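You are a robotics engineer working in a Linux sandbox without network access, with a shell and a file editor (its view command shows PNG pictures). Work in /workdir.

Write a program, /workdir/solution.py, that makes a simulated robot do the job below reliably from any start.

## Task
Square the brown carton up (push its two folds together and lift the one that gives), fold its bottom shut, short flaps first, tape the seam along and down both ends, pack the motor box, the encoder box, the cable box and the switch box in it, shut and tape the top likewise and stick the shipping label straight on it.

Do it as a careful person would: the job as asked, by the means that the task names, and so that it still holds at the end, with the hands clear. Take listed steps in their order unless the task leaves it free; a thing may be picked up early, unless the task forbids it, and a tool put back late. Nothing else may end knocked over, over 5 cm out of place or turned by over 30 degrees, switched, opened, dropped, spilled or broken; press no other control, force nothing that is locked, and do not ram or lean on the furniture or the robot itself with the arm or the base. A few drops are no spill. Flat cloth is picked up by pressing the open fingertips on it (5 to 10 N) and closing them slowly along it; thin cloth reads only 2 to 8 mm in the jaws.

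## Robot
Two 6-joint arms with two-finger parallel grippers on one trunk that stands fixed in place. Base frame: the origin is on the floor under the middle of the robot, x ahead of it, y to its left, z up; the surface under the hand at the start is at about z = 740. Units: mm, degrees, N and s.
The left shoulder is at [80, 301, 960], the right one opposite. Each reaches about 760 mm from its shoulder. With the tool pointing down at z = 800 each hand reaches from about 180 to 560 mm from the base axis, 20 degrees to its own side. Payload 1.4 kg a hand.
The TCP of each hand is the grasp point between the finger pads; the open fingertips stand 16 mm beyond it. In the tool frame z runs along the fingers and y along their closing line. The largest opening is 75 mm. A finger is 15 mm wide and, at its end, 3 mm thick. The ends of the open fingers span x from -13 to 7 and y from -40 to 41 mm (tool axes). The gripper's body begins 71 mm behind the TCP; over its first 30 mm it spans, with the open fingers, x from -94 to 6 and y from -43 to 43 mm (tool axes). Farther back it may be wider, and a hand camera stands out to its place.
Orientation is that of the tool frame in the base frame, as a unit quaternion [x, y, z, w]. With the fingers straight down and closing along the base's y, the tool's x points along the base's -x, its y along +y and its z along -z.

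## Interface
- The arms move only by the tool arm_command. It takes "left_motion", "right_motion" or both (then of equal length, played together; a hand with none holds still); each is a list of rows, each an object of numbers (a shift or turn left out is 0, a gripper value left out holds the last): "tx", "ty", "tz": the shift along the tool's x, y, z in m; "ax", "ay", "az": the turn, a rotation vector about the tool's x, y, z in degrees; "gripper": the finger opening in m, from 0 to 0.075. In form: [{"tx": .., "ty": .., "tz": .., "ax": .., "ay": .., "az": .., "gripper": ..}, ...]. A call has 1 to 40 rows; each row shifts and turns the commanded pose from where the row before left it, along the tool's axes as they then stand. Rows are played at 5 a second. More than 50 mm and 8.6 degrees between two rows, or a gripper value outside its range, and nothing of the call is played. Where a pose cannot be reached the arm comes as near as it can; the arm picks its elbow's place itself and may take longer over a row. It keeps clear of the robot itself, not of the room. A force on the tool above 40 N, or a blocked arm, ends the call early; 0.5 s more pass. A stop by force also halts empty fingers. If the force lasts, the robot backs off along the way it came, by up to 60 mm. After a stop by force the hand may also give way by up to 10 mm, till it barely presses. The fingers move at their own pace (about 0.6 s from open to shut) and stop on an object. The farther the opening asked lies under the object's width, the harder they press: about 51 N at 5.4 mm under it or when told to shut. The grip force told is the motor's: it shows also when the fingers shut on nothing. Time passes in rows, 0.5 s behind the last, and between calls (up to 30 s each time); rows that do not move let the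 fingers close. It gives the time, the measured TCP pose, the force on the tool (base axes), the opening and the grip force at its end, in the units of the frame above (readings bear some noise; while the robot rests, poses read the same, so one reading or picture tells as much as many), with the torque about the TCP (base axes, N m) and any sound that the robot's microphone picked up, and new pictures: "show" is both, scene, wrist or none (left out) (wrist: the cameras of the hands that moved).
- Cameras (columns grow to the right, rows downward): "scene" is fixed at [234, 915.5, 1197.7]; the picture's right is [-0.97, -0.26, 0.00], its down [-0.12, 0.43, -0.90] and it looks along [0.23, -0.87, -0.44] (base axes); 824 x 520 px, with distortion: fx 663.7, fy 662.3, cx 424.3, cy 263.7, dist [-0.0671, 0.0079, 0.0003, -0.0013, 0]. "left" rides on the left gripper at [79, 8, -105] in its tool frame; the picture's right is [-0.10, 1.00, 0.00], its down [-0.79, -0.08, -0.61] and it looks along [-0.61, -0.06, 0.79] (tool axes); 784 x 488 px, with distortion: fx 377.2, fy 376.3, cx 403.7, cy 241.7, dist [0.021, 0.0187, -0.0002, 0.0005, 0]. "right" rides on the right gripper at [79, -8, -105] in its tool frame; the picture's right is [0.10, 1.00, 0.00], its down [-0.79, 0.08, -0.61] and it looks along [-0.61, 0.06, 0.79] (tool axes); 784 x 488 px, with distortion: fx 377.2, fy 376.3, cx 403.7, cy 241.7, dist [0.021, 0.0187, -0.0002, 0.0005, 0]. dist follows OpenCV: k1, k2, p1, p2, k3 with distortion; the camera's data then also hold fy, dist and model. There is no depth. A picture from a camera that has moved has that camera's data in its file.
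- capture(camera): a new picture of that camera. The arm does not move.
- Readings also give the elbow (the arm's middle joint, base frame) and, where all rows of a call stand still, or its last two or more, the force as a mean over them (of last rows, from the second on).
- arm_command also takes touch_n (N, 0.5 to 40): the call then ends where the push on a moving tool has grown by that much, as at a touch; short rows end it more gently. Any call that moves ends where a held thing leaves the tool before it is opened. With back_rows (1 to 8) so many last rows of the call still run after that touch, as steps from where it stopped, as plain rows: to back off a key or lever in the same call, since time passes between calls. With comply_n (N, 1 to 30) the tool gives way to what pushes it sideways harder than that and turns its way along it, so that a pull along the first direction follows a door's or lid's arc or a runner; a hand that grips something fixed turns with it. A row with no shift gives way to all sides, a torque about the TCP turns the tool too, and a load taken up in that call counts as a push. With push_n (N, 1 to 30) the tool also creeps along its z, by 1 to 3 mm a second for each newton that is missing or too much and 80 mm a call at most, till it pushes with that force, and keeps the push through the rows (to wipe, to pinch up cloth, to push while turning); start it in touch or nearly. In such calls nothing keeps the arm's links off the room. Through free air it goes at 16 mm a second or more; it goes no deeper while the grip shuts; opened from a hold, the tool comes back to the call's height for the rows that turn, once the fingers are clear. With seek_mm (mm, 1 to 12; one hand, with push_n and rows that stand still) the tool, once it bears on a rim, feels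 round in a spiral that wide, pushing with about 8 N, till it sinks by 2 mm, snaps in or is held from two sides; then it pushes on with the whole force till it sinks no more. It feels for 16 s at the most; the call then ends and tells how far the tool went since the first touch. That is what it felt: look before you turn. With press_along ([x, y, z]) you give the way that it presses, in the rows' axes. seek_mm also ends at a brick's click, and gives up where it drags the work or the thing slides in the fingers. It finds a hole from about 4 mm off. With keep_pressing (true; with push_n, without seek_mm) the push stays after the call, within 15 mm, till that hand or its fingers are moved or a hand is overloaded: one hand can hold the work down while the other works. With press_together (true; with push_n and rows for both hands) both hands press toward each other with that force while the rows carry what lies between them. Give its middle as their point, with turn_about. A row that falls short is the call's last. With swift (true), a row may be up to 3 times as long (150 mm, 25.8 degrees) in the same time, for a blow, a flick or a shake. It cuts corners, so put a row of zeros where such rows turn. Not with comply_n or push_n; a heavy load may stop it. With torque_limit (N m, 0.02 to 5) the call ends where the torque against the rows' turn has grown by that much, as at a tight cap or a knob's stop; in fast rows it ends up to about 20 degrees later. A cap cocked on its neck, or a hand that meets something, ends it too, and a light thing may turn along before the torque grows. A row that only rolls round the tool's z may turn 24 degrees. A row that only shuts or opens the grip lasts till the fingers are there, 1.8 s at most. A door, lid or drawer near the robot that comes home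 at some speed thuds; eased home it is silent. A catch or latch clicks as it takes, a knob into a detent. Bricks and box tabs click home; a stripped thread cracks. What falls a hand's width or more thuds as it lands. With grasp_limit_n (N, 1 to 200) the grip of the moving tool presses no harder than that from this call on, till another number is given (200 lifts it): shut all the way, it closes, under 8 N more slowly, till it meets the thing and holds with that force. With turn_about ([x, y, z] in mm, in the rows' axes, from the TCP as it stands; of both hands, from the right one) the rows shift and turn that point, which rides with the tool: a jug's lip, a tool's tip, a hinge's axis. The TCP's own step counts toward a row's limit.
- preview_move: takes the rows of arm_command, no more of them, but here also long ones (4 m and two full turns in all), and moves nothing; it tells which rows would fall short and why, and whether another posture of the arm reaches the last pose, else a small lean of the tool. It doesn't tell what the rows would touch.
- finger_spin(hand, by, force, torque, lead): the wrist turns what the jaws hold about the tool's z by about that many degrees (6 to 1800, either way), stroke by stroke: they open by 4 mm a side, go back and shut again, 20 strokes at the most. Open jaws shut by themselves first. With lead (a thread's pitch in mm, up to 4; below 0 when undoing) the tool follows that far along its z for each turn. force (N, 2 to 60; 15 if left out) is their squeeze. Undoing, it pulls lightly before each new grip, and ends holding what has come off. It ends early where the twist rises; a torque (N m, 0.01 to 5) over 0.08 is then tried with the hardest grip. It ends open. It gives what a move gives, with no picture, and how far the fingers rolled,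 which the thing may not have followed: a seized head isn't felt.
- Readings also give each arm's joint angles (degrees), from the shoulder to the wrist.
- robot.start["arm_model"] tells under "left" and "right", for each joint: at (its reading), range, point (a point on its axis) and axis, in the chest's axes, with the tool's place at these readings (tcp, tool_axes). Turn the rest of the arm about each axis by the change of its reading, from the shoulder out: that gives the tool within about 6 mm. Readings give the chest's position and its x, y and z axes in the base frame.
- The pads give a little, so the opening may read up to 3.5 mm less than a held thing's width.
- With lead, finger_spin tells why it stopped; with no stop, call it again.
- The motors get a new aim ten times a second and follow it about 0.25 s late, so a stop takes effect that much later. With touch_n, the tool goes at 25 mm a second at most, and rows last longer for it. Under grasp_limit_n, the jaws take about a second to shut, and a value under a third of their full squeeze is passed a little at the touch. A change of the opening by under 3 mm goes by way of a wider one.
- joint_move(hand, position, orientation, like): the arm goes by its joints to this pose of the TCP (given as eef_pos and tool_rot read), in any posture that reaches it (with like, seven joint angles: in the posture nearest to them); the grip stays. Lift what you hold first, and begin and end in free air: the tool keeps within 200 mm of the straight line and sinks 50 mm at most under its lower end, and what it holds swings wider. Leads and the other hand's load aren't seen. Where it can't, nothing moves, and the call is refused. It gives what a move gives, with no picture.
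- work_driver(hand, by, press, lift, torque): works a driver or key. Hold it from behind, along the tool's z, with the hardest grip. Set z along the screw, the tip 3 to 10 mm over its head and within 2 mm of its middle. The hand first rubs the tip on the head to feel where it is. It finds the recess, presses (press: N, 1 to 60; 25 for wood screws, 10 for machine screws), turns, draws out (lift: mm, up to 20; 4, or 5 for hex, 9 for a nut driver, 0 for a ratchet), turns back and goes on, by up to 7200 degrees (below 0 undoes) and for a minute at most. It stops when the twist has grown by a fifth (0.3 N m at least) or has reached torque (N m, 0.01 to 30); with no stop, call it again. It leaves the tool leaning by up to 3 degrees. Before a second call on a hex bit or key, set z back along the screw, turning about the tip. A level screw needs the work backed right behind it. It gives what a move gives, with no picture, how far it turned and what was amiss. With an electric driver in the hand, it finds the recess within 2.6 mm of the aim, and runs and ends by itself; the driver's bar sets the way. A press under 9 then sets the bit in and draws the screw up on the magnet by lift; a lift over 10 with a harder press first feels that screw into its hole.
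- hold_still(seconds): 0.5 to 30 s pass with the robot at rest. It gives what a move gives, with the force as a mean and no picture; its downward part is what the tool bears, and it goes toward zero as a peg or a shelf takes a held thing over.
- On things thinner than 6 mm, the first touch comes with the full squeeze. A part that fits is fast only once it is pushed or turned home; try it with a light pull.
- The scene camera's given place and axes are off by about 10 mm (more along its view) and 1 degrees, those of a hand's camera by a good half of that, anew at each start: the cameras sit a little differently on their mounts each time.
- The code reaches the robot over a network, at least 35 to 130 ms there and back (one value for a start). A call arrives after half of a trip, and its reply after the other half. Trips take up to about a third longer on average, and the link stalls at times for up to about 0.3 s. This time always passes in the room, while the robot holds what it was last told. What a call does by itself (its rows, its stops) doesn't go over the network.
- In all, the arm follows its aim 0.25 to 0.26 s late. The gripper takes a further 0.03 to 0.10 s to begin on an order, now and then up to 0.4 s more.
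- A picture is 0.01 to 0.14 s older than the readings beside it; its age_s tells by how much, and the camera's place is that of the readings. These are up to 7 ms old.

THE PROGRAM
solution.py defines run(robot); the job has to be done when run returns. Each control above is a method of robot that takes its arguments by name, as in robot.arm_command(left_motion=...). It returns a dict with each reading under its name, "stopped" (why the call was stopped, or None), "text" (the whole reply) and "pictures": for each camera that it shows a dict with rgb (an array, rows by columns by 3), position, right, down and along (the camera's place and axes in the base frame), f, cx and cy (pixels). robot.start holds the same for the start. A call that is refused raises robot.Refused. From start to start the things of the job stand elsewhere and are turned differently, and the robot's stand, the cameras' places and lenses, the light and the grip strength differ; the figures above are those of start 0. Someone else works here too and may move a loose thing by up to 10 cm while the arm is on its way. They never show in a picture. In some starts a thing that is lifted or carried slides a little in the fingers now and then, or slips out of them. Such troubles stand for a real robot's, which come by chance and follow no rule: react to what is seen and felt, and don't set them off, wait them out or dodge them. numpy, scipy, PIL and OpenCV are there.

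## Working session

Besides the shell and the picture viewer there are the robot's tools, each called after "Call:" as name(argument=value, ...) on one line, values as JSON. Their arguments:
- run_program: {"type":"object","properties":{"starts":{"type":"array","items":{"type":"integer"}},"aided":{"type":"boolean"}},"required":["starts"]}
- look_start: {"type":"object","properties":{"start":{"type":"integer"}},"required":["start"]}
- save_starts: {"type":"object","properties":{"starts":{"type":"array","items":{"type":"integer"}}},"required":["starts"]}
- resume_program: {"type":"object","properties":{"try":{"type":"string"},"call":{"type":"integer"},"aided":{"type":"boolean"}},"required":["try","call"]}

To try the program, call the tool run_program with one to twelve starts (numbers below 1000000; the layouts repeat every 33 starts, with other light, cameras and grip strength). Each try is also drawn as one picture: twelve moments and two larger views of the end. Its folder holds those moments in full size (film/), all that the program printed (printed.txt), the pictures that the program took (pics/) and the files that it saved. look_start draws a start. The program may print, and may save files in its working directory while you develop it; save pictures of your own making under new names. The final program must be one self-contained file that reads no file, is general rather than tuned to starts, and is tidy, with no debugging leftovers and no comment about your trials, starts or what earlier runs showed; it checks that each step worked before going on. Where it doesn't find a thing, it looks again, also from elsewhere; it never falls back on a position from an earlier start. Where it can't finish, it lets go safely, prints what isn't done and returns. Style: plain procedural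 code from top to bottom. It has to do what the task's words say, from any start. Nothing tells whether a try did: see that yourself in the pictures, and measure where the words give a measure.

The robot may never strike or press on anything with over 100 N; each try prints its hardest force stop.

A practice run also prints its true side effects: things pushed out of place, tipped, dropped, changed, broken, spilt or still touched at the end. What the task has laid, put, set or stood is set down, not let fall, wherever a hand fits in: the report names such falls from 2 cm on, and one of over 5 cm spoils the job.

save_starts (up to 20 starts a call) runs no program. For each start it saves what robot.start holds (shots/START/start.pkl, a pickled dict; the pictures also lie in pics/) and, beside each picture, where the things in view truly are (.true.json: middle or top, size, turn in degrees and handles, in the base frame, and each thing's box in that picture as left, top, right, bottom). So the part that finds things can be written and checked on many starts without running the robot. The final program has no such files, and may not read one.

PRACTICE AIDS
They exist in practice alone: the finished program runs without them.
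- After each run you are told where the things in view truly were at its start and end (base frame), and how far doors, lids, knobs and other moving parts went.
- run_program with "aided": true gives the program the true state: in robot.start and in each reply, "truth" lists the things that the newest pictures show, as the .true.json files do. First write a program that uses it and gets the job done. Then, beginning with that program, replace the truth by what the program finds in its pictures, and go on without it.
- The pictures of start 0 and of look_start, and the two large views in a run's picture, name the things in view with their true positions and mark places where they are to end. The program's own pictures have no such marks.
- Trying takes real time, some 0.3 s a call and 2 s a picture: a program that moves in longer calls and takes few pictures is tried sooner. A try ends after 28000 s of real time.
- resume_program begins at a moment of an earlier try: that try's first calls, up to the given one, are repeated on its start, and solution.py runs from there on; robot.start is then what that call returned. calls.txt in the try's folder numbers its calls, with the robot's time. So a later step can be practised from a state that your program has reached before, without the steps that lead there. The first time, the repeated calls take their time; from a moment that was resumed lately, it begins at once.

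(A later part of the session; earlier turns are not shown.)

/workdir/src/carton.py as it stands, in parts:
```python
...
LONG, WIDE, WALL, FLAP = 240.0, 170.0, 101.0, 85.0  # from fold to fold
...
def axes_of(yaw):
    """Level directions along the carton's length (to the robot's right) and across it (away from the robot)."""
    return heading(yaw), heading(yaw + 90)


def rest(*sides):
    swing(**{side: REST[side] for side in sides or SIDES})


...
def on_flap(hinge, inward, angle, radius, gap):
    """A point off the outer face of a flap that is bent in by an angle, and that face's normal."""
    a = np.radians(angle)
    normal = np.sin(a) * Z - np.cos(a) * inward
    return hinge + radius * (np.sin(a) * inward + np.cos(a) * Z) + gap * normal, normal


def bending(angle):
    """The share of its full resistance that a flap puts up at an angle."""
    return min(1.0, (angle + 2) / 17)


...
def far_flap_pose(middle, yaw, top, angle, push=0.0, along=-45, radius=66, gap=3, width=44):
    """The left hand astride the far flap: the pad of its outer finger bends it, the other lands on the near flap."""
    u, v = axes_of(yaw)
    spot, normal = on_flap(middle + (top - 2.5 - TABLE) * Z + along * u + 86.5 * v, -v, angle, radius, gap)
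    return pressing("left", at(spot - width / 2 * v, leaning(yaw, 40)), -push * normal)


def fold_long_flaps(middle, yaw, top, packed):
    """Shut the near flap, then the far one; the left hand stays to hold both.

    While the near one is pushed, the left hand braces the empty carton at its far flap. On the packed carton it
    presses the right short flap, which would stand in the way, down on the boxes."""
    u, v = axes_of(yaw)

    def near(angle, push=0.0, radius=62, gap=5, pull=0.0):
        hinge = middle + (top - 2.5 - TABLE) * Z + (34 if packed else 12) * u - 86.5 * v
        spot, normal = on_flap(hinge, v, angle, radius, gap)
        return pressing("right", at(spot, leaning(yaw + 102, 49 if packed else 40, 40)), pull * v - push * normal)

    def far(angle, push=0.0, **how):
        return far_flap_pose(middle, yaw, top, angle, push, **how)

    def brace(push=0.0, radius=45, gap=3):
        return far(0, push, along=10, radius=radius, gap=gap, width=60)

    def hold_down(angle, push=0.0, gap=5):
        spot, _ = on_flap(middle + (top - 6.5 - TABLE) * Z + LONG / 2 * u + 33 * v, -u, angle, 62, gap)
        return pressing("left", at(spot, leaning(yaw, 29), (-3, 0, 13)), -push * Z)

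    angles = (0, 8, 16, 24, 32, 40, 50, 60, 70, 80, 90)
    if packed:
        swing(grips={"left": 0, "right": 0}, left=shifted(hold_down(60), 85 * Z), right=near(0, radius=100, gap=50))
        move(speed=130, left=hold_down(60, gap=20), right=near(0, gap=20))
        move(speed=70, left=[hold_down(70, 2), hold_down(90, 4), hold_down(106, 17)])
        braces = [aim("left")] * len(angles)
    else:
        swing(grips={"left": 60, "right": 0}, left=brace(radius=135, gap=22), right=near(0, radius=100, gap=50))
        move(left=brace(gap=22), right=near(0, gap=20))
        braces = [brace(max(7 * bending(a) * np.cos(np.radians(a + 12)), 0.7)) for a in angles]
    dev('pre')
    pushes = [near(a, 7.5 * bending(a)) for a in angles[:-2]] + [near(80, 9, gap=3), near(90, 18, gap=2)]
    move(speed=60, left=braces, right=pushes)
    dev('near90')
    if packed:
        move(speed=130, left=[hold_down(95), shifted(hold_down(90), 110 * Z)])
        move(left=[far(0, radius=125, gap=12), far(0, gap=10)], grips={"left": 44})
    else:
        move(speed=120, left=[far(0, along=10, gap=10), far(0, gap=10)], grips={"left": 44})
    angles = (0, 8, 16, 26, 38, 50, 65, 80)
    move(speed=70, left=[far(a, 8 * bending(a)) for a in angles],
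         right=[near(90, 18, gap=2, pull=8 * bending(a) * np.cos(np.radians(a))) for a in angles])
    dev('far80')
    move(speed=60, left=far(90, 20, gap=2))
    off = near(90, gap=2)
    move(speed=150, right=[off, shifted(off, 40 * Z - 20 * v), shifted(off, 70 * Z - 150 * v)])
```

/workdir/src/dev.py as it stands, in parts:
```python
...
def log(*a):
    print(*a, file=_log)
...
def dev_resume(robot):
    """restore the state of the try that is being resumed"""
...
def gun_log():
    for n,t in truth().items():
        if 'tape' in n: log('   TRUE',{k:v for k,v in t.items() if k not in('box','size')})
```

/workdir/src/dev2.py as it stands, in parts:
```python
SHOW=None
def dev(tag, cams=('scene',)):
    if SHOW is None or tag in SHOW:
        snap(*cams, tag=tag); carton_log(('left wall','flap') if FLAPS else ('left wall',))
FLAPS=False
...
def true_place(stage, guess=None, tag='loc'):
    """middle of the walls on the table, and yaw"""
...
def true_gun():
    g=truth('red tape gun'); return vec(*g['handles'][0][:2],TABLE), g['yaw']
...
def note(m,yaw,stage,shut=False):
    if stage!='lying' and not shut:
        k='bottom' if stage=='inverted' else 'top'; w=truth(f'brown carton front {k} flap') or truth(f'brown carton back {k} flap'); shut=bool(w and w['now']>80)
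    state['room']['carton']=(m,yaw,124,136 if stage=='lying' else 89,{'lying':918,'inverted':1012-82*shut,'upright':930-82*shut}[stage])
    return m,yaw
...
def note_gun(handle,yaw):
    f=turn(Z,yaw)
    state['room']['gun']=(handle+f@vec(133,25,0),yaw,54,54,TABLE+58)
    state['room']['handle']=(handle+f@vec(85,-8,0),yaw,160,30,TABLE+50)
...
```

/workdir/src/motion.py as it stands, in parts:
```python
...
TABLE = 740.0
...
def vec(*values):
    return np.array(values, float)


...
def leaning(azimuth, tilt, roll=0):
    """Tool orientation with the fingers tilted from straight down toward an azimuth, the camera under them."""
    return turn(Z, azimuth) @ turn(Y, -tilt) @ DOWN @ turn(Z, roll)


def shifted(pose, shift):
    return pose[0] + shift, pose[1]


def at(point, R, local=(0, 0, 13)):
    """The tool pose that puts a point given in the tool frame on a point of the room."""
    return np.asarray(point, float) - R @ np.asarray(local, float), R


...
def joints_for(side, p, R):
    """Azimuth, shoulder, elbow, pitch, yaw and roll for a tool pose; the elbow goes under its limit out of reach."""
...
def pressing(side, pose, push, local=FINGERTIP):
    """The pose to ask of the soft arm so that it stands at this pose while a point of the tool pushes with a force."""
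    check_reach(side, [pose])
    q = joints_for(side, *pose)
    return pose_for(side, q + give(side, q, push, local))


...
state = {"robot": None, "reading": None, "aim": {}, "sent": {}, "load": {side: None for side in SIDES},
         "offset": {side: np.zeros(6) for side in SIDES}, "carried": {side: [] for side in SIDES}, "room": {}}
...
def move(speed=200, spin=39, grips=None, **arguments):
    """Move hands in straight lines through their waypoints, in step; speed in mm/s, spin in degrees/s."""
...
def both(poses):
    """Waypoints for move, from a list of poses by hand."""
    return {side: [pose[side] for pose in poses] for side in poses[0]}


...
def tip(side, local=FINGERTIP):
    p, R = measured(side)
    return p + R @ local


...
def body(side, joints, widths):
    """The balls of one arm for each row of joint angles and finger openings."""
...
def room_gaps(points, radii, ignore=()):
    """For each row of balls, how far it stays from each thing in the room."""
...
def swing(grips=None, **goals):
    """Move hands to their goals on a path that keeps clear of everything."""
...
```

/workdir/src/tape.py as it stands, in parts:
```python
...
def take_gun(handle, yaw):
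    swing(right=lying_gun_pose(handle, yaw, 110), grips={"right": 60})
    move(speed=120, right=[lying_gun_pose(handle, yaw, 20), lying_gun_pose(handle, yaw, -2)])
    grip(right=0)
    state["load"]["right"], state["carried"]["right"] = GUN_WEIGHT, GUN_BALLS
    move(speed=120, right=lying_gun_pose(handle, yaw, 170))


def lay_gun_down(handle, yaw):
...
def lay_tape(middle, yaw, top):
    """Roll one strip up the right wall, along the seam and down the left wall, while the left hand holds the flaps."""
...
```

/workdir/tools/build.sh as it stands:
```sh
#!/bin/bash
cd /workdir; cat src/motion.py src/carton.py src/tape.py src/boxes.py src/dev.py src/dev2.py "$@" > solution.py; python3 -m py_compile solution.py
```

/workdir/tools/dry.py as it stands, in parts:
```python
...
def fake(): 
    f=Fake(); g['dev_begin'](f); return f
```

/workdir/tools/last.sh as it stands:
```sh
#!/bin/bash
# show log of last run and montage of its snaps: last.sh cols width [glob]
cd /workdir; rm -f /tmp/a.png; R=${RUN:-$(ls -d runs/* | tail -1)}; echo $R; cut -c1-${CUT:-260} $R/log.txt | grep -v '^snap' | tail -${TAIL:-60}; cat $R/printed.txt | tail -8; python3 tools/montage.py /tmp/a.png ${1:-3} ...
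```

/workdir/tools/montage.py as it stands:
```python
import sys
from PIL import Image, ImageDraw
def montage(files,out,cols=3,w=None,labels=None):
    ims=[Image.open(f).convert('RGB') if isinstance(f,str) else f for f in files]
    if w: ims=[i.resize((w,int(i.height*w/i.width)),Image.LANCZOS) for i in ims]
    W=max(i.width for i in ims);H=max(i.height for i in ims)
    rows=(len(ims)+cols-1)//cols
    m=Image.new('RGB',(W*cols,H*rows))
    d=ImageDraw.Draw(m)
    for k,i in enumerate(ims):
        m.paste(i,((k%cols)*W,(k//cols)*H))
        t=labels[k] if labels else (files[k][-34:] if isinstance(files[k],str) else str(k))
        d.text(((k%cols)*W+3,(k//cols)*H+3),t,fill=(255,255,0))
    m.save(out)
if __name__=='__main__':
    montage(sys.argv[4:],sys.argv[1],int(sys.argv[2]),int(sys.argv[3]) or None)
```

```bash
cd /workdir; cut -c1-230 runs/051_start4/log.txt | grep -v '^snap' | tail -22; grep -n "def fold_long_flaps" -A40 runs/057_start4/solution.py | sed -n 1,45p;  cut -c1-230 runs/057_start4/log.txt | grep -v '^snap' | head -24
```

```text
#62 t=103.7 rt=18  R[ 315.  -386.2  869.1] e[ 0.2  1.1 -0.9] F[-1.9  0.8 -0.4] w66.1 
#63 t=105.3 rt=19  R[ 315.8 -386.6  766.9] e[0.9 0.7 0.9] F[0.5 0.9 1.8] w66.1 
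#64 t=106.4 rt=21  R[ 315.7 -387.3  766.5] e[ 0.8 -0.   0.5] F[-0.1  0.3  1. ] w21.8 
#65 t=108.8 rt=26  R[ 368.9 -453.7  771.5] e[2.3 0.4 3.5] F[-0.2  1.1 -2.2] w21.8 
#66 t=109.5 rt=27  R[ 368.2 -454.2  770.5] e[ 1.7 -0.   4.5] F[-0.7  1.1  1. ] w21.8 
#67 t=110.8 rt=28  R[ 367.5 -453.5  766.2] e[0.9 0.6 0.2] F[-0.9 -0.4 -0.4] w66.1 
#68 t=112.0 rt=30  R[ 367.  -454.   866.6] e[ 0.4  0.1 -3.4] F[-0.8  1.  -1.8] w66.1 
   TRUE c[310.0, -105.0, 876.0] yaw-50.0 tilt90 babo=0.0 bato=0.5 frbo=-1.2 frto=0.4 lebo=90.4 leto=0.0 lewa=87.7 ribo=91.6 rito=-0.0
   TRUE {'name': 'red tape gun', 'centre': [398.0, -373.0, 769.0], 'yaw': 55.0, 'tilt': 0, 'foot_top_z': [740.0, 798.0], 'handles': [[358.0, -460.0, 769.0]]}
#70 t=114.6 rt=34  L[ 437.2    2.7 1076. ] e[-0.7  2.6  3.5] F[-4.9  3.4 -4.7] w59.9 R[ 275.  -153.1 1036.9] e[ 1.9 -2.3 -0.6] F[ 0.3 -0.3  0.5] w0.0 
#71 t=115.7 rt=35  L[439.5   2.  984.7] e[1.7 1.9 2.3] F[ 1.6 -1.9  1.6] w59.9 R[ 296.  -132.6  996.6] e[-0.1 -1.  -0.9] F[-0.2  0.3  0.6] w0.0 
   TRUE c[310.0, -105.0, 876.0] yaw-50.0 tilt90 babo=0.0 bato=0.5 frbo=-1.2 frto=0.4 lebo=90.4 leto=0.0 lewa=87.7 ribo=91.6 rito=-0.0
#73 t=119.6 rt=43  L[423.1 -10.4 982.4] e[4.6 5.4 0.4] F[ 0.6  1.6 -1.2] w60.1 R[357.2 -82.  965.3] e[11.8 11.8 25.4] F[-1.1 -1.6  7. ] w0.0 
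   TRUE c[312.0, -105.0, 876.0] yaw-49.0 tilt90 babo=3.0 bato=0.9 frbo=60.3 frto=0.1 lebo=90.4 leto=0.0 lewa=87.7 ribo=91.6 rito=-0.0
#75 t=122.2 rt=49  L[423.3 -10.2 983.3] e[3.4 4.5 1.1] F[ 0.1  0.4 -1.5] w59.9 R[354.  -88.8 934.6] e[53.3 49.6 61.6] F[-0.1  3.8 17.2] w0.0 
   TRUE c[304.0, -113.0, 876.0] yaw-49.0 tilt90 babo=1.4 bato=0.2 frbo=90.3 frto=7.3 lebo=90.4 leto=0.0 lewa=87.7 ribo=91.6 rito=-0.0
#77 t=123.9 rt=53  L[ 401.1   39.9 1004.1] e[1.7 0.2 0.6] F[ 2.6 -2.1  0.9] w43.9 
#78 t=127.7 rt=59  L[340.6  -2.8 950.4] e[ 27.1 -15.5  36.9] F[ 1.8 -0.1  6.3] w44.1 R[354.1 -87.1 935.6] e[45.7 47.2 60.2] F[-1.9 -0.5 15.2] w0.0 
   TRUE c[304.0, -112.0, 876.0] yaw-49.0 tilt90 babo=82.3 bato=0.6 frbo=90.3 frto=6.9 lebo=90.4 leto=0.0 lewa=87.7 ribo=91.5 rito=-0.0
#80 t=129.7 rt=63  L[336.9   2.1 936.5] e[ 60.6 -60.4  78.8] F[-0.3  0.8 20.8] w43.9 
#81 t=132.5 rt=67  R[ 248.3 -187.7 1009.3] e[ 2.   1.3 -0.1] F[ 0.1  1.7 -0.4] w0.0 
   TRUE c[304.0, -112.0, 876.0] yaw-49.0 tilt90 babo=90.3 frbo=90.3 frto=7.0 lebo=91.9 leto=0.0 lewa=87.8 ribo=91.5 rito=-0.0
555:def fold_long_flaps(middle, yaw, top):
556-    """Shut the near flap against a brace on the far one, then the far one; the left hand stays to hold both."""
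557-    u, v = axes_of(yaw)
558-
559-    def near(angle, push=0.0, **how):
560-        return near_flap_pose(middle, yaw, top, angle, push, **how)
561-
562-    def far(angle, push=0.0, **how):
563-        return far_flap_pose(middle, yaw, top, angle, push, **how)
564-
565-    def brace(push=0.0, radius=45, gap=3):
566-        return far(0, push, along=10, radius=radius, gap=gap, width=60)
567-
568-    swing(grips={"left": 60, "right": 0}, left=brace(radius=135, gap=22), right=near(0, radius=100, gap=50))
569-    move(left=brace(gap=22), right=near(0, gap=20))
570-    dev('pre')
571-    angles = (0, 8, 16, 24, 32, 40, 50, 60, 70)
572-    move(speed=60, left=[brace(7 * bending(a) * np.cos(np.radians(a + 12))) for a in angles],
573-         right=[near(a, 7.5 * bending(a)) for a in angles])
574-    dev('near70')
575-    move(speed=60, left=[brace(0.7)] * 2, right=[near(80, 9, along=12, gap=3), near(90, 18, along=14, gap=2)])
576-    dev('near90')
577-    move(speed=120, left=[far(0, along=10, gap=10), far(0, gap=10)], grips={"left": 44})
578-    angles = (0, 8, 16, 26, 38, 50, 65, 80)
579-    move(speed=70, left=[far(a, 8 * bending(a)) for a in angles],
580-         right=[near(90, 18, along=14, gap=2, extra=8 * bending(a) * np.cos(np.radians(a))) for a in angles])
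581-    dev('far80')
582-    move(speed=60, left=far(90, 20, gap=2))
583-    off = near(90, along=14, gap=2)
584-    move(speed=150, right=[off, shifted(off, 40 * Z - 20 * v), shifted(off, 70 * Z - 150 * v)])
585-
586-
587-# ---------------------------------------------------------------- tape gun
588-# The gun's own frame has its origin in the middle of the handle, x toward the roller and z up as it lies.
589-
590-GUN_GRASP = vec(45, 0, -9)
591-TOOL_IN_GUN = turn(Y, -12) @ np.diag([1.0, -1.0, -1.0])
592-ROLLER = TOOL_IN_GUN.T @ (vec(235, -33.5, 0) - GUN_GRASP)
593-GUN_WEIGHT = (4.2 * Z, TOOL_IN_GUN.T @ (vec(110, 5, -3) - GUN_GRASP))
594-GUN_BALLS = [(*TOOL_IN_GUN.T @ (vec(x, y, z) - GUN_GRASP), r) for x, y, z, r in
595-             [(x, 0, 0, 18) for x in (-45, -15, 75, 195)] + [(230, -28, z, 18) for z in (-14, 14)]
resumed /workdir/runs/050_start4/states.pkl 49
#50 t=87.8 rt=5  L[389.1 159.3 901.3] e[-0.5  1.9  0.8] F[0.5 0.4 0.2] w0.0 R[ 372.8 -165.   897.2] e[ 1.  -1.2 -0.4] F[-0.2 -0.6  1.7] w0.0 
#51 t=89.3 rt=9  L[388.1 128.9 906.4] e[ 2.9 19.8 -4.7] F[-0.8  5.3 -0.2] w0.0 R[ 373.9 -132.6  901.6] e[  4.4 -20.8 -10.3] F[-2.5 -6.9  0.4] w0.0 
#52 t=93.1 rt=17  L[301.6  26.2 908.3] e[-19.5  20.8 -24. ] F[-4.   4.1 -0.2] w0.0 R[ 508.7 -138.   901.8] e[ 31.7 -22.1   0.1] F[ 0.4 -3.3 -0.6] w0.0 
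#53 t=94.7 rt=20  L[278.9  45.7 903.5] e[2.4 1.2 3. ] F[ 1.5 -1.4  0.7] w0.0 R[ 525.7 -151.9  896.9] e[-0.4  0.1 -0.8] F[-1.6 -0.4 -0.8] w0.0 
#54 t=100.0 rt=27  L[ 286.9  180.3 1068.6] e[ 1.2  1.3 -0.4] F[-2.9  0.7 -4.1] w75.1 R[ 288.2 -279.6 1068.4] e[ 2.5 -0.6 -0.6] F[ 0.1 -1.3 -0.1] w75.1 
   TRUE c[354.0, -114.0, 876.0] yaw-36.0 tilt90 babo=0.0 bato=0.3 frbo=0.5 frto=0.1 lebo=90.5 leto=0.0 lewa=87.7 ribo=91.8 rito=-0.0
[405.1 -43.6 740. ] -36.0
[ 305. -389.  740.] 10.0
#58 t=103.5 rt=38  R[ 317.  -386.4  872.2] e[2.1 0.8 2.2] F[ 0.6 -0.3  0.7] w66.1 
#59 t=105.0 rt=40  R[ 316.8 -386.8  765.6] e[ 1.9  0.5 -0.4] F[ 1.1 -0.4  0.9] w66.1 
#60 t=106.2 rt=42  R[ 316.2 -387.6  764.9] e[ 1.4 -0.3 -1.1] F[ 1.8 -0.2  1.2] w21.8 
#61 t=108.6 rt=47  R[ 367.3 -423.6  769.8] e[0.7 0.6 1.8] F[-2.  -0.2 -1.3] w21.8 
#62 t=109.3 rt=49  R[ 367.1 -424.1  768.6] e[0.5 0.  2.6] F[-0.2 -1.2  2.3] w21.8 
#63 t=110.5 rt=51  R[ 365.7 -424.4  765.9] e[-0.9 -0.2 -0.1] F[-0.5  0.6  0.9] w66.1 
#64 t=111.6 rt=52  R[ 366.3 -423.4  866.3] e[-0.2  0.8 -3.7] F[ 3.6 -1.2 -0.6] w66.1 
   TRUE {'name': 'red tape gun', 'centre': [397.0, -344.0, 769.0], 'yaw': 54.0, 'tilt': 0, 'foot_top_z': [740.0, 798.0], 'handles': [[356.0, -430.0, 769.0]]}
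#66 t=114.0 rt=57  L[ 452.3   23.3 1076. ] e[-0.3  4.4  3.6] F[-2.4  1.8 -2.4] w59.9 R[ 331.1 -168.8 1034.6] e[ 1.8 -1.4 -2.8] F[ 2.7 -0.9  2.1] w0.0 
#67 t=115.1 rt=60  L[453.7  21.6 983.6] e[1.1 2.7 1.2] F[ 1.8 -0.5  1.5] w59.9 R[ 348.6 -143.1  999.6] e[1.6 0.  0.2] F[ 1.4 -1.2  1.4] w0.0 
#68 t=118.7 rt=66  L[441.1   4.8 984. ] e[3.2 6.1 1.4] F[-0.6  2.  -0.8] w60.1 R[394.6 -79.7 963.9] e[ 8.5  8.4 23.2] F[-4.5 -1.6  5.9] w0.0 
#69 t=120.9 rt=71  L[440.3   3.2 982.9] e[1.4 3.1 0.4] F[-1.3  0.2 -1.1] w59.9 R[394.5 -81.1 935.5] e[44.1 39.6 62.6] F[-1.3  0.6 17.7] w0.0 
#70 t=122.5 rt=75  L[ 407.7   48.1 1004. ] e[1.9 0.1 0.5] F[ 4.4 -3.2  2.2] w43.9 
#71 t=126.1 rt=82  L[361.   -6.3 946.8] e[ 27.1 -11.6  33.5] F[ 2.  -0.4  5.9] w44.1 R[396.  -77.9 936.1] e[39.5 38.2 61.2] F[-2.  -0.5 16.2] w0.0 
#72 t=128.2 rt=85  L[356.8  -1.8 936. ] e[ 62.7 -56.6  80.8] F[-0.5  0.4 21.3] w43.9 
```

```bash
cd /workdir; python3 - <<'E'
s=open('/workdir/src/carton.py').read()
s=s.replace("(34 if packed else 12) * u","12 * u").replace("49 if packed else 40","50 if packed else 40").replace("+ 33 * v, -u","+ 36 * v, -u")
s=s.replace("    angles = (0, 8, 16, 24, 32, 40, 50, 60, 70, 80, 90)\n","    angles, firm = (0, 8, 16, 24, 32, 40, 50, 60, 70, 80, 90), 25 if packed else 18\n").replace("near(90, 18, gap=2","near(90, firm, gap=2")
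s=s.replace("move(left=[far(0, radius=125, gap=12), far(0, gap=10)], grips={\"left\": 44})","move(left=[far(0, radius=125, gap=12), far(0, radius=60, gap=10)], grips={\"left\": 44})")
s=s.replace("    move(speed=70, left=[far(a, 8 * bending(a)) for a in angles],\n         right=[near(90, firm, gap=2, pull=8 * bending(a) * np.cos(np.radians(a))) for a in angles])\n",
"""    for part in (angles[:3], angles[3:5], angles[5:]):
        move(speed=70, left=[far(a, 8 * bending(a)) for a in part],
         right=[near(90, firm, gap=2, pull=(5 if packed else 8) * bending(a) * np.cos(np.radians(a))) for a in part])
        dev('far80'); r=tip('left')-middle; log('     tip u v z',r@u,r@v+22,r[2]+TABLE-top)
""").replace("    dev('far80')\n    move(speed=60, left=far(90","    move(speed=60, left=far(90")
open('/workdir/src/carton.py','w').write(s)
E
grep -n "25[5-9]" runs/075_start4/calls.txt; cat > exp/p19.py <<'E'
def run(robot):
    global SHOW,FLAPS
    dev_resume(robot); FLAPS=True; SHOW=('short','pre','near90','far80')
    m,yaw=vec(423.6,4.4,740),-44; note(m,yaw,'upright')
    fold_long_flaps(m,yaw,848,True); dev('short')
E
tools/build.sh exp/p19.py; python3 /tmp/d5.py | tail -3
```

```text
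141:141 259.2 s arm_command
255:255 502.9 s arm_command
256:256 502.9 s capture
257:257 503.0 s capture
258:258 503.1 s capture
259:259 505.8 s arm_command
  long848 l: margin 25 arms 8 plat 84
  long848 r: margin 33 arms 8 plat 47
```

Call:
resume_program(try="075_start4", call=255, aided=true)

```text
start 4: the program ran to its end; ended at 539 s after 17 calls; force stops 1, the hardest at 40 N; side effects: spares carton back top is still touched; picture: runs/076_start4/film.png
truly, at the start (base frame, mm): brown carton middle [430.0, 105.0, 742.0], turned -90.0 degrees; motor box middle [492.0, 329.0, 760.0], turned -51.0 degrees; brown carton inside top [385.0, 105.0, 828.0], turned -90.0 degrees; encoder box middle [512.0, 459.0, 757.0], turned -89.0 degrees; cable box middle [634.0, 184.0, 754.0], turned -118.0 degrees; switch box middle [625.0, 440.0, 755.0], turned 146.0 degrees; shipping label middle [625.0, -335.0, 815.0], turned -90.0 degrees; tennis ball middle [360.0, 500.0, 777.0], turned -90.0 degrees; brown carton back bottom flap middle [336.0, -65.0, 752.0], turned to 0.0 degrees (shut 90.0, open 0.0); brown carton right bottom flap middle [340.0, -100.0, 745.0], turned to -0.0 degrees (shut 90.0, open 0.0); white dish middle [360.0, 500.0, 751.0], turned -90.0 degrees; brown carton back wall middle [430.0, -65.0, 752.0], turned to 178.0 degrees (shut 90.0, open 0.0); brown carton front bottom flap middle [336.0, 105.0, 742.0], turned to 0.0 degrees (shut 90.0, open 0.0); brown carton right wall middle [430.0, -100.0, 745.0], turned to 2.0 degrees (shut 90.0, open 0.0); blue shorts middle [26.0, 643.0, 766.0], its own corners (two of the hem, then the upper outer ends) [[76.0, 628.0, 741.0], [-6.0, 598.0, 741.0], [-17.0, 655.0, 761.0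], [-9.0, 674.0, 741.0]], the middle of its top edge [-56.0, 623.0, 759.0], 28% lying open; brown carton left bottom flap middle [340.0, 140.0, 749.0], turned to 0.0 degrees (shut 90.0, open 0.0)
truly, at the end (base frame, mm): brown carton middle [493.0, 64.0, 792.0], turned -46.0 degrees; shipping label middle [625.0, -335.0, 815.0], turned -90.0 degrees; brown carton left top flap middle [379.0, 60.0, 838.0], turned to 90.9 degrees (shut 90.0, open 0.0); brown carton left wall middle [348.0, 90.0, 792.0], turned to 87.8 degrees (shut 90.0, open 0.0); brown carton back top flap middle [403.0, -30.0, 843.0], turned to 90.4 degrees (shut 90.0, open 0.0); brown carton back wall middle [372.0, -60.0, 792.0], turned to 92.2 degrees (shut 90.0, open 0.0); brown carton front top flap middle [493.0, 64.0, 886.0], turned to 0.1 degrees (shut 90.0, open 0.0); brown carton right top flap middle [486.0, -56.0, 839.0], turned to 90.1 degrees (shut 90.0, open 0.0); brown carton right wall middle [517.0, -86.0, 792.0], turned to 87.8 degrees (shut 90.0, open 0.0); red tape gun middle [399.0, -363.0, 769.0], turned 49.0 degrees; label feeder middle [651.0, -335.0, 777.0], turned -90.0 degrees; leaflet middle [799.0, 20.0, 873.0], turned -90.0 degrees
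truly, parts that move: brown carton back bottom flap turns from 90 (shut) to 0 (open) degrees: 0 at the start, 0 to 90 on the way, 90 at the end; brown carton right bottom flap turns from 90 (shut) to 0 (open) degrees: -0 at the start, -0 to -0 on the way, -0 at the end; brown carton back wall turns from 90 (shut) to 0 (open) degrees: 178 at the start, 92.2 to 178 on the way, 92.2 at the end; brown carton front bottom flap turns from 90 (shut) to 0 (open) degrees: 0 at the start, 0 to 0 on the way, 0 at the end; brown carton right wall turns from 90 (shut) to 0 (open) degrees: 2 at the start, 2 to 87.8 on the way, 87.8 at the end; brown carton left bottom flap turns from 90 (shut) to 0 (open) degrees: 0 at the start, 0 to 0 on the way, 0 at the end; brown carton back top flap turns from 90 (shut) to 0 (open) degrees: -1.3 at the start, -1.3 to 90.4 on the way, 90.4 at the end; brown carton front top flap turns from 90 (shut) to 0 (open) degrees: -1.5 at the start, -1.5 to 0.1 on the way, 0.1 at the end
```

```bash
cd /workdir; CUT=190 TAIL=50 tools/last.sh 4 450 's*scene'
```

```text
runs/076_start4
resumed /workdir/runs/075_start4/states.pkl 255
#256 t=505.7 rt=4  L[490.8  -8.6 979.2] e[-0.9  2.7  7.5] F[-4.2  3.1 -2. ] w0.0 R[ 331.7 -110.6  954.1] e[-0.4 -0.   0.2] F[-1.8 -0.7  0. ] w0.0 
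#257 t=506.9 rt=5  L[498.4 -15.2 909.1] e[1.4 1.3 9.3] F[ 0.3 -0.8  0.5] w0.0 R[353.2 -91.2 917.5] e[ 0.2 -2.2  1.6] F[ 0.1 -0.1  1.6] w0.0 
#258 t=510.0 rt=11  L[457.7  14.7 820.7] e[ 33.1 -25.   56.2] F[ 1.2 -0.7 14.6] w0.0 
   TRUE c[484.0, 67.0, 792.0] yaw-44.0 tilt90 bato=-1.2 frto=-1.4 rito=88.4
#260 t=517.1 rt=27  L[460.8  13.3 825.2] e[ 36.2 -26.4  60.8] F[-0.1  0.   1.8] w0.0 R[414.5 -28.9 861.3] e[111.4  84.1 111. ] F[-0.3 -1.2  2.1] w0.0 stops so far: 1 ; stopped in row 29 (rig
   TRUE c[485.0, 67.0, 792.0] yaw-44.0 tilt90 babo=90.0 bato=82.1 frto=-1.4 leto=91.2 lewa=87.8 rito=89.6
#262 t=519.1 rt=32  L[485.6  -2.6 966.4] e[1.6 1.2 0. ] F[-6.9  4.1 -3.3] w0.0 stops so far: 1
#263 t=520.8 rt=34  L[438.   96.  943.1] e[ 1.   0.9 27.7] F[0.4 0.  1.7] w43.7 stops so far: 2, the hardest at 40 N ; stopped in row 5 (left hand): the force on the tool passed its limit at
#264 t=525.9 rt=40  L[378.3  59.3 904.2] e[ 0.9  3.7 -0.5] F[-1.1  0.6  0. ] w43.7 R[424.7 -22.7 864. ] e[ 94.7  75.2 106.4] F[ 0.5 -0.3  1.5] w0.0 stops so far: 3, the hardest at 40 N ; sto
   TRUE c[493.0, 64.0, 792.0] yaw-46.0 tilt90 babo=90.0 bato=80.6 frto=0.1 leto=90.9 rito=89.5
     tip u v z -63.28011426892134 27.865656499769518 45.76877810649421
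#266 t=529.9 rt=46  L[360.3  52.1 885.3] e[1.7 0.2 1.9] F[0.2 0.2 0. ] w43.7 R[418.  -28.3 861.6] e[ 92.8  72.4 105.6] F[0.2 0.4 3.3] w0.0 stops so far: 4, the hardest at 40 N ; stopped in r
   TRUE c[494.0, 65.0, 792.0] yaw-46.0 tilt90 babo=90.0 bato=81.0 frto=0.1 leto=90.9 lewa=87.8 rito=89.5
     tip u v z -71.58053109570677 10.436336733932926 26.515250983460987
#268 t=534.2 rt=56  L[350.4  52.8 862.3] e[ 1.  -8.2 28.4] F[0.2 0.5 0.9] w43.7 R[413.3 -33.7 858.4] e[105.3  76.5 107. ] F[-0.5 -1.   1.3] w0.0 stops so far: 5, the hardest at 40 N ; stoppe
   TRUE c[493.0, 64.0, 792.0] yaw-46.0 tilt90 babo=90.0 bato=89.4 frto=0.1 leto=90.9 rito=89.7
     tip u v z -79.36263264594788 5.285643826376969 3.318338579848387
#270 t=536.9 rt=62  L[348.4  58.3 850.9] e[ 47.7 -49.2  68.1] F[-12.    4.3  35. ] w43.4 stops so far: 5, the hardest at 40 N
#271 t=539.2 rt=66  R[ 300.7 -141.7  922.8] e[-5.  -3.8 -3.1] F[2.4 2.6 0.1] w0.0 stops so far: 5, the hardest at 40 N
   TRUE c[493.0, 64.0, 792.0] yaw-46.0 tilt90 bato=90.4 frto=0.1 leto=90.9 rito=90.1
```

```bash
cd /workdir; grep -E '^#26[0348]' runs/076_start4/log.txt | cut -c170-700; cat > /tmp/d9.py <<'E'
exec(open('/workdir/tools/dry.py').read())
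f=fake(); m=vec(423.6,4.4,TABLE); yaw=-44; top=848; u,v=axes_of(yaw)
for tilt,roll,daz in ((40,40,102),(50,40,102),(50,0,100),(44,40,102)):
  for F in (0,10,18,25):
    spot,n=on_flap(m+(top-2.5-TABLE)*Z+12*u-86.5*v,v,90,62,2); p=pressing('right',at(spot,leaning(yaw+daz,tilt,roll)),-F*n); q=joints_for('right',*p)
    state['room']={}; print(tilt,roll,F,q,p[0],room_gaps(*body('right',q[None],np.zeros(1))))
E
python3 /tmp/d9.py
```

```text
topped in row 29 (right hand): the arm was blocked (hand on something outside); the commanded pose is now the measured one
l passed its limit at 40 N (the readings are from after the stop); the commanded pose is now the measured one
hardest at 40 N ; stopped in row 19 (right hand): the arm was blocked (hand on something outside); the commanded pose is now the measured one
dest at 40 N ; stopped in row 16 (right hand): the arm was blocked (hand on something outside); the commanded pose is now the measured one
40 40 0 [ 29.5  23.4 113.    7.2  17.9  17.4] [410.8 -28.6 857.5] [[104.8 104.6]]
40 40 10 [ 29.5  26.5 115.3  13.4  14.8  16.4] [377.3 -58.2 812.9] [[59.  90.6]]
40 40 18 [ 29.5  28.9 117.1  18.4  12.3  15.5] [346.8 -84.  784.5] [[29.6 69.2]]
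40 40 25 [ 29.5  31.1 118.7  22.8  10.1  14.8] [ 318.3 -107.8  765.3] [[ 9.7 50.6]]
50 40 0 [ 27.5  21.2 123.7 -10.7  22.9  19.2] [409.9 -30.  855.9] [[104.3 106.5]]
50 40 10 [ 27.5  24.2 126.1  -2.7  19.6  18. ] [372.4 -60.3 804.4] [[51.4 80.3]]
50 40 18 [ 27.5  26.6 127.9   3.6  16.9  17. ] [337.  -87.5 771.8] [[17.6 53.3]]
50 40 25 [ 27.5  28.8 129.6   9.2  14.6  16.1] [ 303.1 -113.   750.3] [[-4.8 29.9]]
50 0 0 [ 32.6  18.4 126.  -11.9  17.7 -15.6] [409.6 -29.8 855.9] [[ 95.5 106.8]]
50 0 10 [ 32.6  21.4 128.5  -3.1  16.1 -15.6] [366.  -63.4 802.1] [[ 49.7 105. ]]
50 0 18 [ 32.6  23.9 130.5   4.   14.7 -15.6] [325.8 -93.6 769.7] [[16.  73.6]]
50 0 25 [ 32.6  26.  132.2  10.2  13.5 -15.6] [ 288.3 -121.6  749.8] [[-4.9 45.9]]
44 40 0 [ 28.7  22.2 117.5   0.2  19.9  18. ] [410.4 -29.2 856.9] [[104.7 105.5]]
44 40 10 [ 28.7  25.2 119.8   7.2  16.7  16.9] [375.  -59.4 809.5] [[55.9 86.1]]
44 40 18 [ 28.7  27.7 121.7  12.7  14.1  16. ] [342.3 -86.1 779.5] [[24.9 62.4]]
44 40 25 [ 28.7  29.8 123.3  17.6  11.8  15.2] [ 311.5 -110.8  759.5] [[ 4.1 41.8]]
```

```bash
cd /workdir; python3 - <<'E'
s=open('/workdir/src/carton.py').read()
s=s.replace("    angles, firm = (0, 8, 16, 24, 32, 40, 50, 60, 70, 80, 90), 25 if packed else 18\n","    angles = (0, 8, 16, 24, 32, 40, 50, 60, 70, 80, 90)\n").replace("near(90, firm, gap=2","near(90, 18, gap=2").replace("(5 if packed else 8) * bending","7 * bending")
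s=s.replace("move(left=[far(0, radius=125, gap=12), far(0, radius=60, gap=10)], grips={\"left\": 44})","move(left=far(0, radius=125, gap=14), grips={\"left\": 44})\n        move(speed=130, left=far(0, radius=61, gap=12))")
open('/workdir/src/carton.py','w').write(s)
E
tools/build.sh exp/p19.py
```

```text
(no output)
```

Call:
resume_program(try="075_start4", call=255, aided=true)

```text
start 4: the program ran to its end; ended at 532 s after 18 calls; force stops 0; side effects: spares carton back top is still touched; spares carton front top is still touched; picture: runs/077_start4/film.png
truly, at the start (base frame, mm): brown carton middle [430.0, 105.0, 742.0], turned -90.0 degrees; motor box middle [492.0, 329.0, 760.0], turned -51.0 degrees; brown carton inside top [385.0, 105.0, 828.0], turned -90.0 degrees; encoder box middle [512.0, 459.0, 757.0], turned -89.0 degrees; cable box middle [634.0, 184.0, 754.0], turned -118.0 degrees; switch box middle [625.0, 440.0, 755.0], turned 146.0 degrees; shipping label middle [625.0, -335.0, 815.0], turned -90.0 degrees; tennis ball middle [360.0, 500.0, 777.0], turned -90.0 degrees; brown carton back bottom flap middle [336.0, -65.0, 752.0], turned to 0.0 degrees (shut 90.0, open 0.0); brown carton right bottom flap middle [340.0, -100.0, 745.0], turned to -0.0 degrees (shut 90.0, open 0.0); white dish middle [360.0, 500.0, 751.0], turned -90.0 degrees; brown carton back wall middle [430.0, -65.0, 752.0], turned to 178.0 degrees (shut 90.0, open 0.0); brown carton front bottom flap middle [336.0, 105.0, 742.0], turned to 0.0 degrees (shut 90.0, open 0.0); brown carton right wall middle [430.0, -100.0, 745.0], turned to 2.0 degrees (shut 90.0, open 0.0); blue shorts middle [26.0, 643.0, 766.0], its own corners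 (two of the hem, then the upper outer ends) [[76.0, 628.0, 741.0], [-6.0, 598.0, 741.0], [-17.0, 655.0, 761.0], [-9.0, 674.0, 741.0]], the middle of its top edge [-56.0, 623.0, 759.0], 28% lying open; brown carton left bottom flap middle [340.0, 140.0, 749.0], turned to 0.0 degrees (shut 90.0, open 0.0)
truly, at the end (base frame, mm): brown carton middle [480.0, 63.0, 792.0], turned -42.0 degrees; motor box middle [429.0, -61.0, 767.0], turned -41.0 degrees; encoder box middle [481.0, -6.0, 792.0], turned 137.0 degrees; switch box middle [427.0, -54.0, 802.0], turned 140.0 degrees; shipping label middle [625.0, -335.0, 815.0], turned -90.0 degrees; brown carton left top flap middle [366.0, 50.0, 838.0], turned to 91.0 degrees (shut 90.0, open 0.0); brown carton front top flap middle [451.0, 31.0, 843.0], turned to 90.2 degrees (shut 90.0, open 0.0); brown carton left wall middle [333.0, 78.0, 792.0], turned to 88.2 degrees (shut 90.0, open 0.0); brown carton back top flap middle [397.0, -37.0, 843.0], turned to 90.3 degrees (shut 90.0, open 0.0); brown carton back wall middle [368.0, -69.0, 792.0], turned to 91.8 degrees (shut 90.0, open 0.0); brown carton right top flap middle [482.0, -56.0, 839.0], turned to 90.0 degrees (shut 90.0, open 0.0); brown carton right wall middle [515.0, -85.0, 792.0], turned to 88.2 degrees (shut 90.0, open 0.0); red tape gun middle [399.0, -363.0, 769.0], turned 49.0 degrees; leaflet middle [799.0, 20.0, 873.0], turned -90.0 degrees; label feeder middle [651.0, -335.0, 777.0], turned -90.0 degrees
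truly, parts that move: brown carton back bottom flap turns from 90 (shut) to 0 (open) degrees: 0 at the start, 0 to 90 on the way, 90 at the end; brown carton right bottom flap turns from 90 (shut) to 0 (open) degrees: -0 at the start, -0 to -0 on the way, -0 at the end; brown carton back wall turns from 90 (shut) to 0 (open) degrees: 178 at the start, 91.7 to 178 on the way, 91.8 at the end; brown carton front bottom flap turns from 90 (shut) to 0 (open) degrees: 0 at the start, 0 to 0 on the way, 0 at the end; brown carton right wall turns from 90 (shut) to 0 (open) degrees: 2 at the start, 2 to 88.3 on the way, 88.2 at the end; brown carton left bottom flap turns from 90 (shut) to 0 (open) degrees: 0 at the start, 0 to 0 on the way, 0 at the end; brown carton back top flap turns from 90 (shut) to 0 (open) degrees: -1.2 at the start, -1.2 to 90.3 on the way, 90.3 at the end; brown carton left top flap turns from 90 (shut) to 0 (open) degrees: 91.3 at the start, 91 to 91.3 on the way, 91 at the end
```

```bash
cd /workdir; CUT=190 TAIL=50 tools/last.sh 4 450 's*scene'
```

```text
runs/077_start4
resumed /workdir/runs/075_start4/states.pkl 255
#256 t=505.7 rt=4  L[490.2  -7.  977.7] e[-1.5  4.3  6. ] F[-1.5  1.2 -0.3] w0.0 R[ 332.2 -111.2  955. ] e[ 0.1 -0.6  1.2] F[0.3 0.3 1.7] w0.0 
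#257 t=507.0 rt=6  L[497.8 -14.8 908.4] e[0.7 1.7 8.6] F[-5.4  3.1 -1.6] w0.0 R[353.7 -91.2 918.2] e[ 0.7 -2.2  2.3] F[ 1.4 -1.3  0.1] w0.0 
#258 t=510.3 rt=14  L[456.3  15.1 820. ] e[ 31.7 -24.6  55.6] F[-3.2  2.8 14.2] w0.0 
   TRUE c[484.0, 67.0, 792.0] yaw-44.0 tilt90 bato=-1.2 frto=-1.4 leto=91.3 lewa=87.8 rito=86.7
#260 t=516.0 rt=30  L[457.1  16.6 820.4] e[ 32.5 -23.1  55.9] F[-2.7  1.5 12.8] w0.0 R[406.  -38.6 848.5] e[69.  49.  76.6] F[ 0.1 -0.2 16.9] w0.0 
   TRUE c[484.0, 67.0, 792.0] yaw-44.0 tilt90 bato=90.3 frto=-1.4 leto=91.3 lewa=88.3 rito=90.0
#262 t=518.7 rt=38  L[484.6  -2.9 974.2] e[0.7 0.9 7.8] F[-5.8  5.2 -3.5] w0.0 
#263 t=519.9 rt=40  L[440.   98.6 985.1] e[0.3 0.6 4.7] F[ 4.6 -2.3  2. ] w43.7 
#264 t=521.0 rt=43  L[439.2  98.2 923.5] e[0.8 1.7 7.1] F[ 0.1 -0.6  2.6] w43.7 
#265 t=523.2 rt=48  L[408.7  72.7 919.7] e[31.2 17.1 15. ] F[2.2 4.8 0.6] w44.3 R[418.8 -31.2 850.3] e[46.3 35.9 61.1] F[-1.4 -0.5 11.6] w0.0 
   TRUE c[479.0, 65.0, 792.0] yaw-42.0 tilt90 babo=90.0 bato=90.3 frto=18.3 leto=91.1 lewa=88.3 rito=90.0
     tip u v z -50.13033803318584 60.075407047749216 61.49422667457793
#267 t=524.4 rt=52  L[397.2  60.4 910.7] e[38.6  8.5 27.4] F[4.8 3.8 6. ] w44.3 R[418.8 -31.5 849.6] e[52.6 39.3 63.9] F[ 0.2 -0.3 11.9] w0.0 
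   TRUE c[479.0, 65.0, 792.0] yaw-42.0 tilt90 babo=90.0 bato=90.3 frto=34.7 leto=91.1 lewa=88.3 rito=90.0
     tip u v z -49.768041314076456 43.534728167461424 52.53484850021755
#269 t=526.8 rt=58  L[387.1  46.9 875.6] e[ 37.7 -14.1  41.7] F[-1.5  0.5  2.4] w43.7 R[426.1 -23.  865.4] e[82.6 60.8 90.9] F[-0.6 -0.1  0.5] w0.0 stops so far: 1 ; stopped in row 6 (right 
   TRUE c[480.0, 63.0, 792.0] yaw-42.0 tilt90 bato=81.5 frto=72.7 leto=91.0 lewa=88.3 rito=89.5
     tip u v z -47.49231673458117 27.408549521043604 17.652932633911632
#271 t=529.9 rt=66  L[375.5  53.6 849.3] e[ 74.8 -53.9  66.6] F[-0.7  3.4 21.9] w43.6 stops so far: 1
#272 t=532.0 rt=69  R[ 297.8 -141.   925.2] e[-7.9 -3.1 -0.6] F[1.6 0.8 1.2] w0.0 stops so far: 1
   TRUE c[480.0, 63.0, 792.0] yaw-42.0 tilt90 bato=90.3 frto=90.2 leto=91.0 lewa=88.2 rito=90.0
```

```bash
cd /workdir; python3 - <<'E'
s=open('/workdir/src/carton.py').read()
a=s.index('def fold_long_flaps')
s=s[:a]+'''def fold_long_flaps(middle, yaw, top, packed):
    """Shut the near flap, then the far one; the left hand stays to hold both.

    While the near one is pushed, the left hand braces the empty carton at its far flap. On the packed carton it
    presses the right short flap, which would stand in the way, down on the boxes."""
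    u, v = axes_of(yaw)

    def near(angle, push=0.0, radius=62, gap=5, pull=0.0, tilt=50 if packed else 40):
        spot, normal = on_flap(middle + (top - 2.5 - TABLE) * Z + 12 * u - 86.5 * v, v, angle, radius, gap)
        return pressing("right", at(spot, leaning(yaw + 101, tilt, 40)), pull * v - push * normal)

    def near_held(push=17.0, pull=0.0):
        return near(90, push, gap=2, pull=pull, tilt=39)

    def far(angle, push=0.0, **how):
        return far_flap_pose(middle, yaw, top, angle, push, **how)

    def brace(push=0.0, radius=45, gap=3):
        return far(0, push, along=10, radius=radius, gap=gap, width=60)

    def hold_down(angle, push=0.0, gap=5):
        spot, _ = on_flap(middle + (top - 6.5 - TABLE) * Z + LONG / 2 * u + 36 * v, -u, angle, 62, gap)
        return pressing("left", at(spot, leaning(yaw, 29), (-3, 0, 13)), -push * Z)

    angles = (0, 8, 16, 24, 32, 40, 50, 60, 70, 80, 90)
    pushes = [near(a, 7.5 * bending(a)) for a in angles[:-2]] + [near(80, 9, gap=3), near(90, 11, gap=2)]
    if packed:
        swing(grips={"left": 0, "right": 0}, left=shifted(hold_down(60), 85 * Z), right=near(0, radius=100, gap=50))
        move(speed=130, left=hold_down(60, gap=20), right=near(0, gap=20))
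        move(speed=70, left=[hold_down(70, 2), hold_down(90, 4), hold_down(106, 17)])
        move(speed=60, right=pushes)
        move(speed=130, left=[hold_down(95), shifted(hold_down(90), 110 * Z)])
        move(left=far(0, radius=125, gap=14), grips={"left": 44})
        move(speed=110, left=far(0, radius=61, gap=12), right=near_held())
    else:
        swing(grips={"left": 60, "right": 0}, left=brace(radius=135, gap=22), right=near(0, radius=100, gap=50))
        move(left=brace(gap=22), right=near(0, gap=20))
        move(speed=60, left=[brace(max(7 * bending(a) * np.cos(np.radians(a + 12)), 0.7)) for a in angles], right=pushes)
        move(speed=110, left=[far(0, along=10, gap=10), far(0, gap=10)], right=near_held(), grips={"left": 44})
    dev('near90')
    angles = (0, 8, 16, 26, 38, 50, 65, 80)
    move(speed=70, left=[far(a, 8.5 * bending(a)) for a in angles],
         right=[near_held(pull=7 * bending(a) * np.cos(np.radians(a))) for a in angles])
    dev('far80')
    move(speed=60, left=far(90, 18, gap=2))
    off = near_held(0)
    move(speed=150, right=[off, shifted(off, 40 * Z - 20 * v), shifted(off, 70 * Z - 150 * v)])
'''
open('/workdir/src/carton.py','w').write(s)
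E
cat > exp/p19.py <<'E'
def run(robot):
    global SHOW,FLAPS
    dev_resume(robot); FLAPS=True; SHOW=('short','near90','far80','tape_up','tape_half','tape_wall','tape_end','tape_cut','done')
    m,yaw=vec(423.6,4.4,740),-44; note(m,yaw,'upright')
    fold_long_flaps(m,yaw,848,True); dev('short'); m,yaw=true_place('upright'); log(m,yaw)
    h,gy=true_gun(); log(h,gy); state['room'].pop('gun'); state['room'].pop('handle')
    state['robot'].quiet=True
    take_gun(h,gy); state['robot'].quiet=False
    lay_tape(m,yaw,848); state['robot'].quiet=True
    rest('left'); lay_gun_down(h,gy); note_gun(h,gy)
    true_place('upright',m); gun_log()
E
tools/build.sh exp/p19.py
```

```text
(no output)
```

Call:
resume_program(try="075_start4", call=255, aided=true)

```text
start 4: the program crashed; ended at 582 s after 46 calls; force stops 0; side effects: spares carton front top is still touched; tape gun is still touched; picture: runs/078_start4/film.png
truly, at the start (base frame, mm): brown carton middle [430.0, 105.0, 742.0], turned -90.0 degrees; motor box middle [492.0, 329.0, 760.0], turned -51.0 degrees; brown carton inside top [385.0, 105.0, 828.0], turned -90.0 degrees; encoder box middle [512.0, 459.0, 757.0], turned -89.0 degrees; cable box middle [634.0, 184.0, 754.0], turned -118.0 degrees; switch box middle [625.0, 440.0, 755.0], turned 146.0 degrees; shipping label middle [625.0, -335.0, 815.0], turned -90.0 degrees; tennis ball middle [360.0, 500.0, 777.0], turned -90.0 degrees; brown carton back bottom flap middle [336.0, -65.0, 752.0], turned to 0.0 degrees (shut 90.0, open 0.0); brown carton right bottom flap middle [340.0, -100.0, 745.0], turned to -0.0 degrees (shut 90.0, open 0.0); white dish middle [360.0, 500.0, 751.0], turned -90.0 degrees; brown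 carton back wall middle [430.0, -65.0, 752.0], turned to 178.0 degrees (shut 90.0, open 0.0); brown carton front bottom flap middle [336.0, 105.0, 742.0], turned to 0.0 degrees (shut 90.0, open 0.0); brown carton right wall middle [430.0, -100.0, 745.0], turned to 2.0 degrees (shut 90.0, open 0.0); blue shorts middle [26.0, 643.0, 766.0], its own corners (two of the hem, then the upper outer ends) [[76.0, 628.0, 741.0], [-6.0, 598.0, 741.0], [-17.0, 655.0, 761.0], [-9.0, 674.0, 741.0]], the middle of its top edge [-56.0, 623.0, 759.0], 28% lying open; brown carton left bottom flap middle [340.0, 140.0, 749.0], turned to 0.0 degrees (shut 90.0, open 0.0)
truly, at the end (base frame, mm): brown carton middle [491.0, 64.0, 792.0], turned -45.0 degrees; shipping label middle [625.0, -335.0, 815.0], turned -90.0 degrees; brown carton left top flap middle [376.0, 58.0, 838.0], turned to 91.0 degrees (shut 90.0, open 0.0); brown carton front top flap middle [460.0, 34.0, 843.0], turned to 90.3 degrees (shut 90.0, open 0.0); red tape gun middle [285.0, 144.0, 1010.0], turned -40.0 degrees; brown carton left wall middle [345.0, 88.0, 792.0], turned to 88.1 degrees (shut 90.0, open 0.0); brown carton back top flap middle [402.0, -31.0, 843.0], turned to 90.2 degrees (shut 90.0, open 0.0); brown carton right top flap middle [485.0, -56.0, 839.0], turned to 90.0 degrees (shut 90.0, open 0.0); brown carton back wall middle [371.0, -62.0, 792.0], turned to 91.9 degrees (shut 90.0, open 0.0); brown carton back bottom flap middle [402.0, -31.0, 742.0], turned to 90.0 degrees (shut 90.0, open 0.0); brown carton right wall middle [517.0, -85.0, 792.0], turned to 88.1 degrees (shut 90.0, open 0.0); leaflet middle [799.0, 20.0, 873.0], turned -90.0 degrees; tennis ball middle [360.0, 500.0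, 777.0], turned -90.0 degrees; white dish middle [360.0, 500.0, 751.0], turned -90.0 degrees
truly, parts that move: brown carton back bottom flap turns from 90 (shut) to 0 (open) degrees: 0 at the start, 0 to 90 on the way, 90 at the end; brown carton right bottom flap turns from 90 (shut) to 0 (open) degrees: -0 at the start, -0 to -0 on the way, -0 at the end; brown carton back wall turns from 90 (shut) to 0 (open) degrees: 178 at the start, 91.9 to 178 on the way, 91.9 at the end; brown carton front bottom flap turns from 90 (shut) to 0 (open) degrees: 0 at the start, 0 to 0 on the way, 0 at the end; brown carton right wall turns from 90 (shut) to 0 (open) degrees: 2 at the start, 2 to 88.1 on the way, 88.1 at the end; brown carton left bottom flap turns from 90 (shut) to 0 (open) degrees: 0 at the start, 0 to 0 on the way, 0 at the end; brown carton back top flap turns from 90 (shut) to 0 (open) degrees: -1.2 at the start, -1.2 to 90.3 on the way, 90.2 at the end; brown carton left top flap turns from 90 (shut) to 0 (open) degrees: 91.3 at the start, 91 to 91.3 on the way, 91 at the end
Traceback (most recent call last):
  File "solution.py", line 1050, in run
    rest('left'); lay_gun_down(h,gy); note_gun(h,gy)
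                  ~~~~~~~~~~~~^^^^^^
  File "solution.py", line 658, in lay_gun_down
    move(speed=120, right=lying_gun_pose(handle, yaw, 16))
    ~~~~^^^^^^^^^^^^^^^^^^^^^^^^^^^^^^^^^^^^^^^^^^^^^^^^^^
  File "solution.py", line 242, in move
    return play(paths, grips, **arguments)
  File "solution.py", line 958, in play
    return _play(paths, grips, **options)
  File "solution.py", line 206, in play
    check_reach(side, path)
    ~~~~~~~~~~~^^^^^^^^^^^^
  File "solution.py", line 188, in check_reach
    raise Failed(f"the {side} hand cannot reach {np.round(p)}")
<run_path>.Failed: the right hand cannot reach [ 323. -115.  905.]
```

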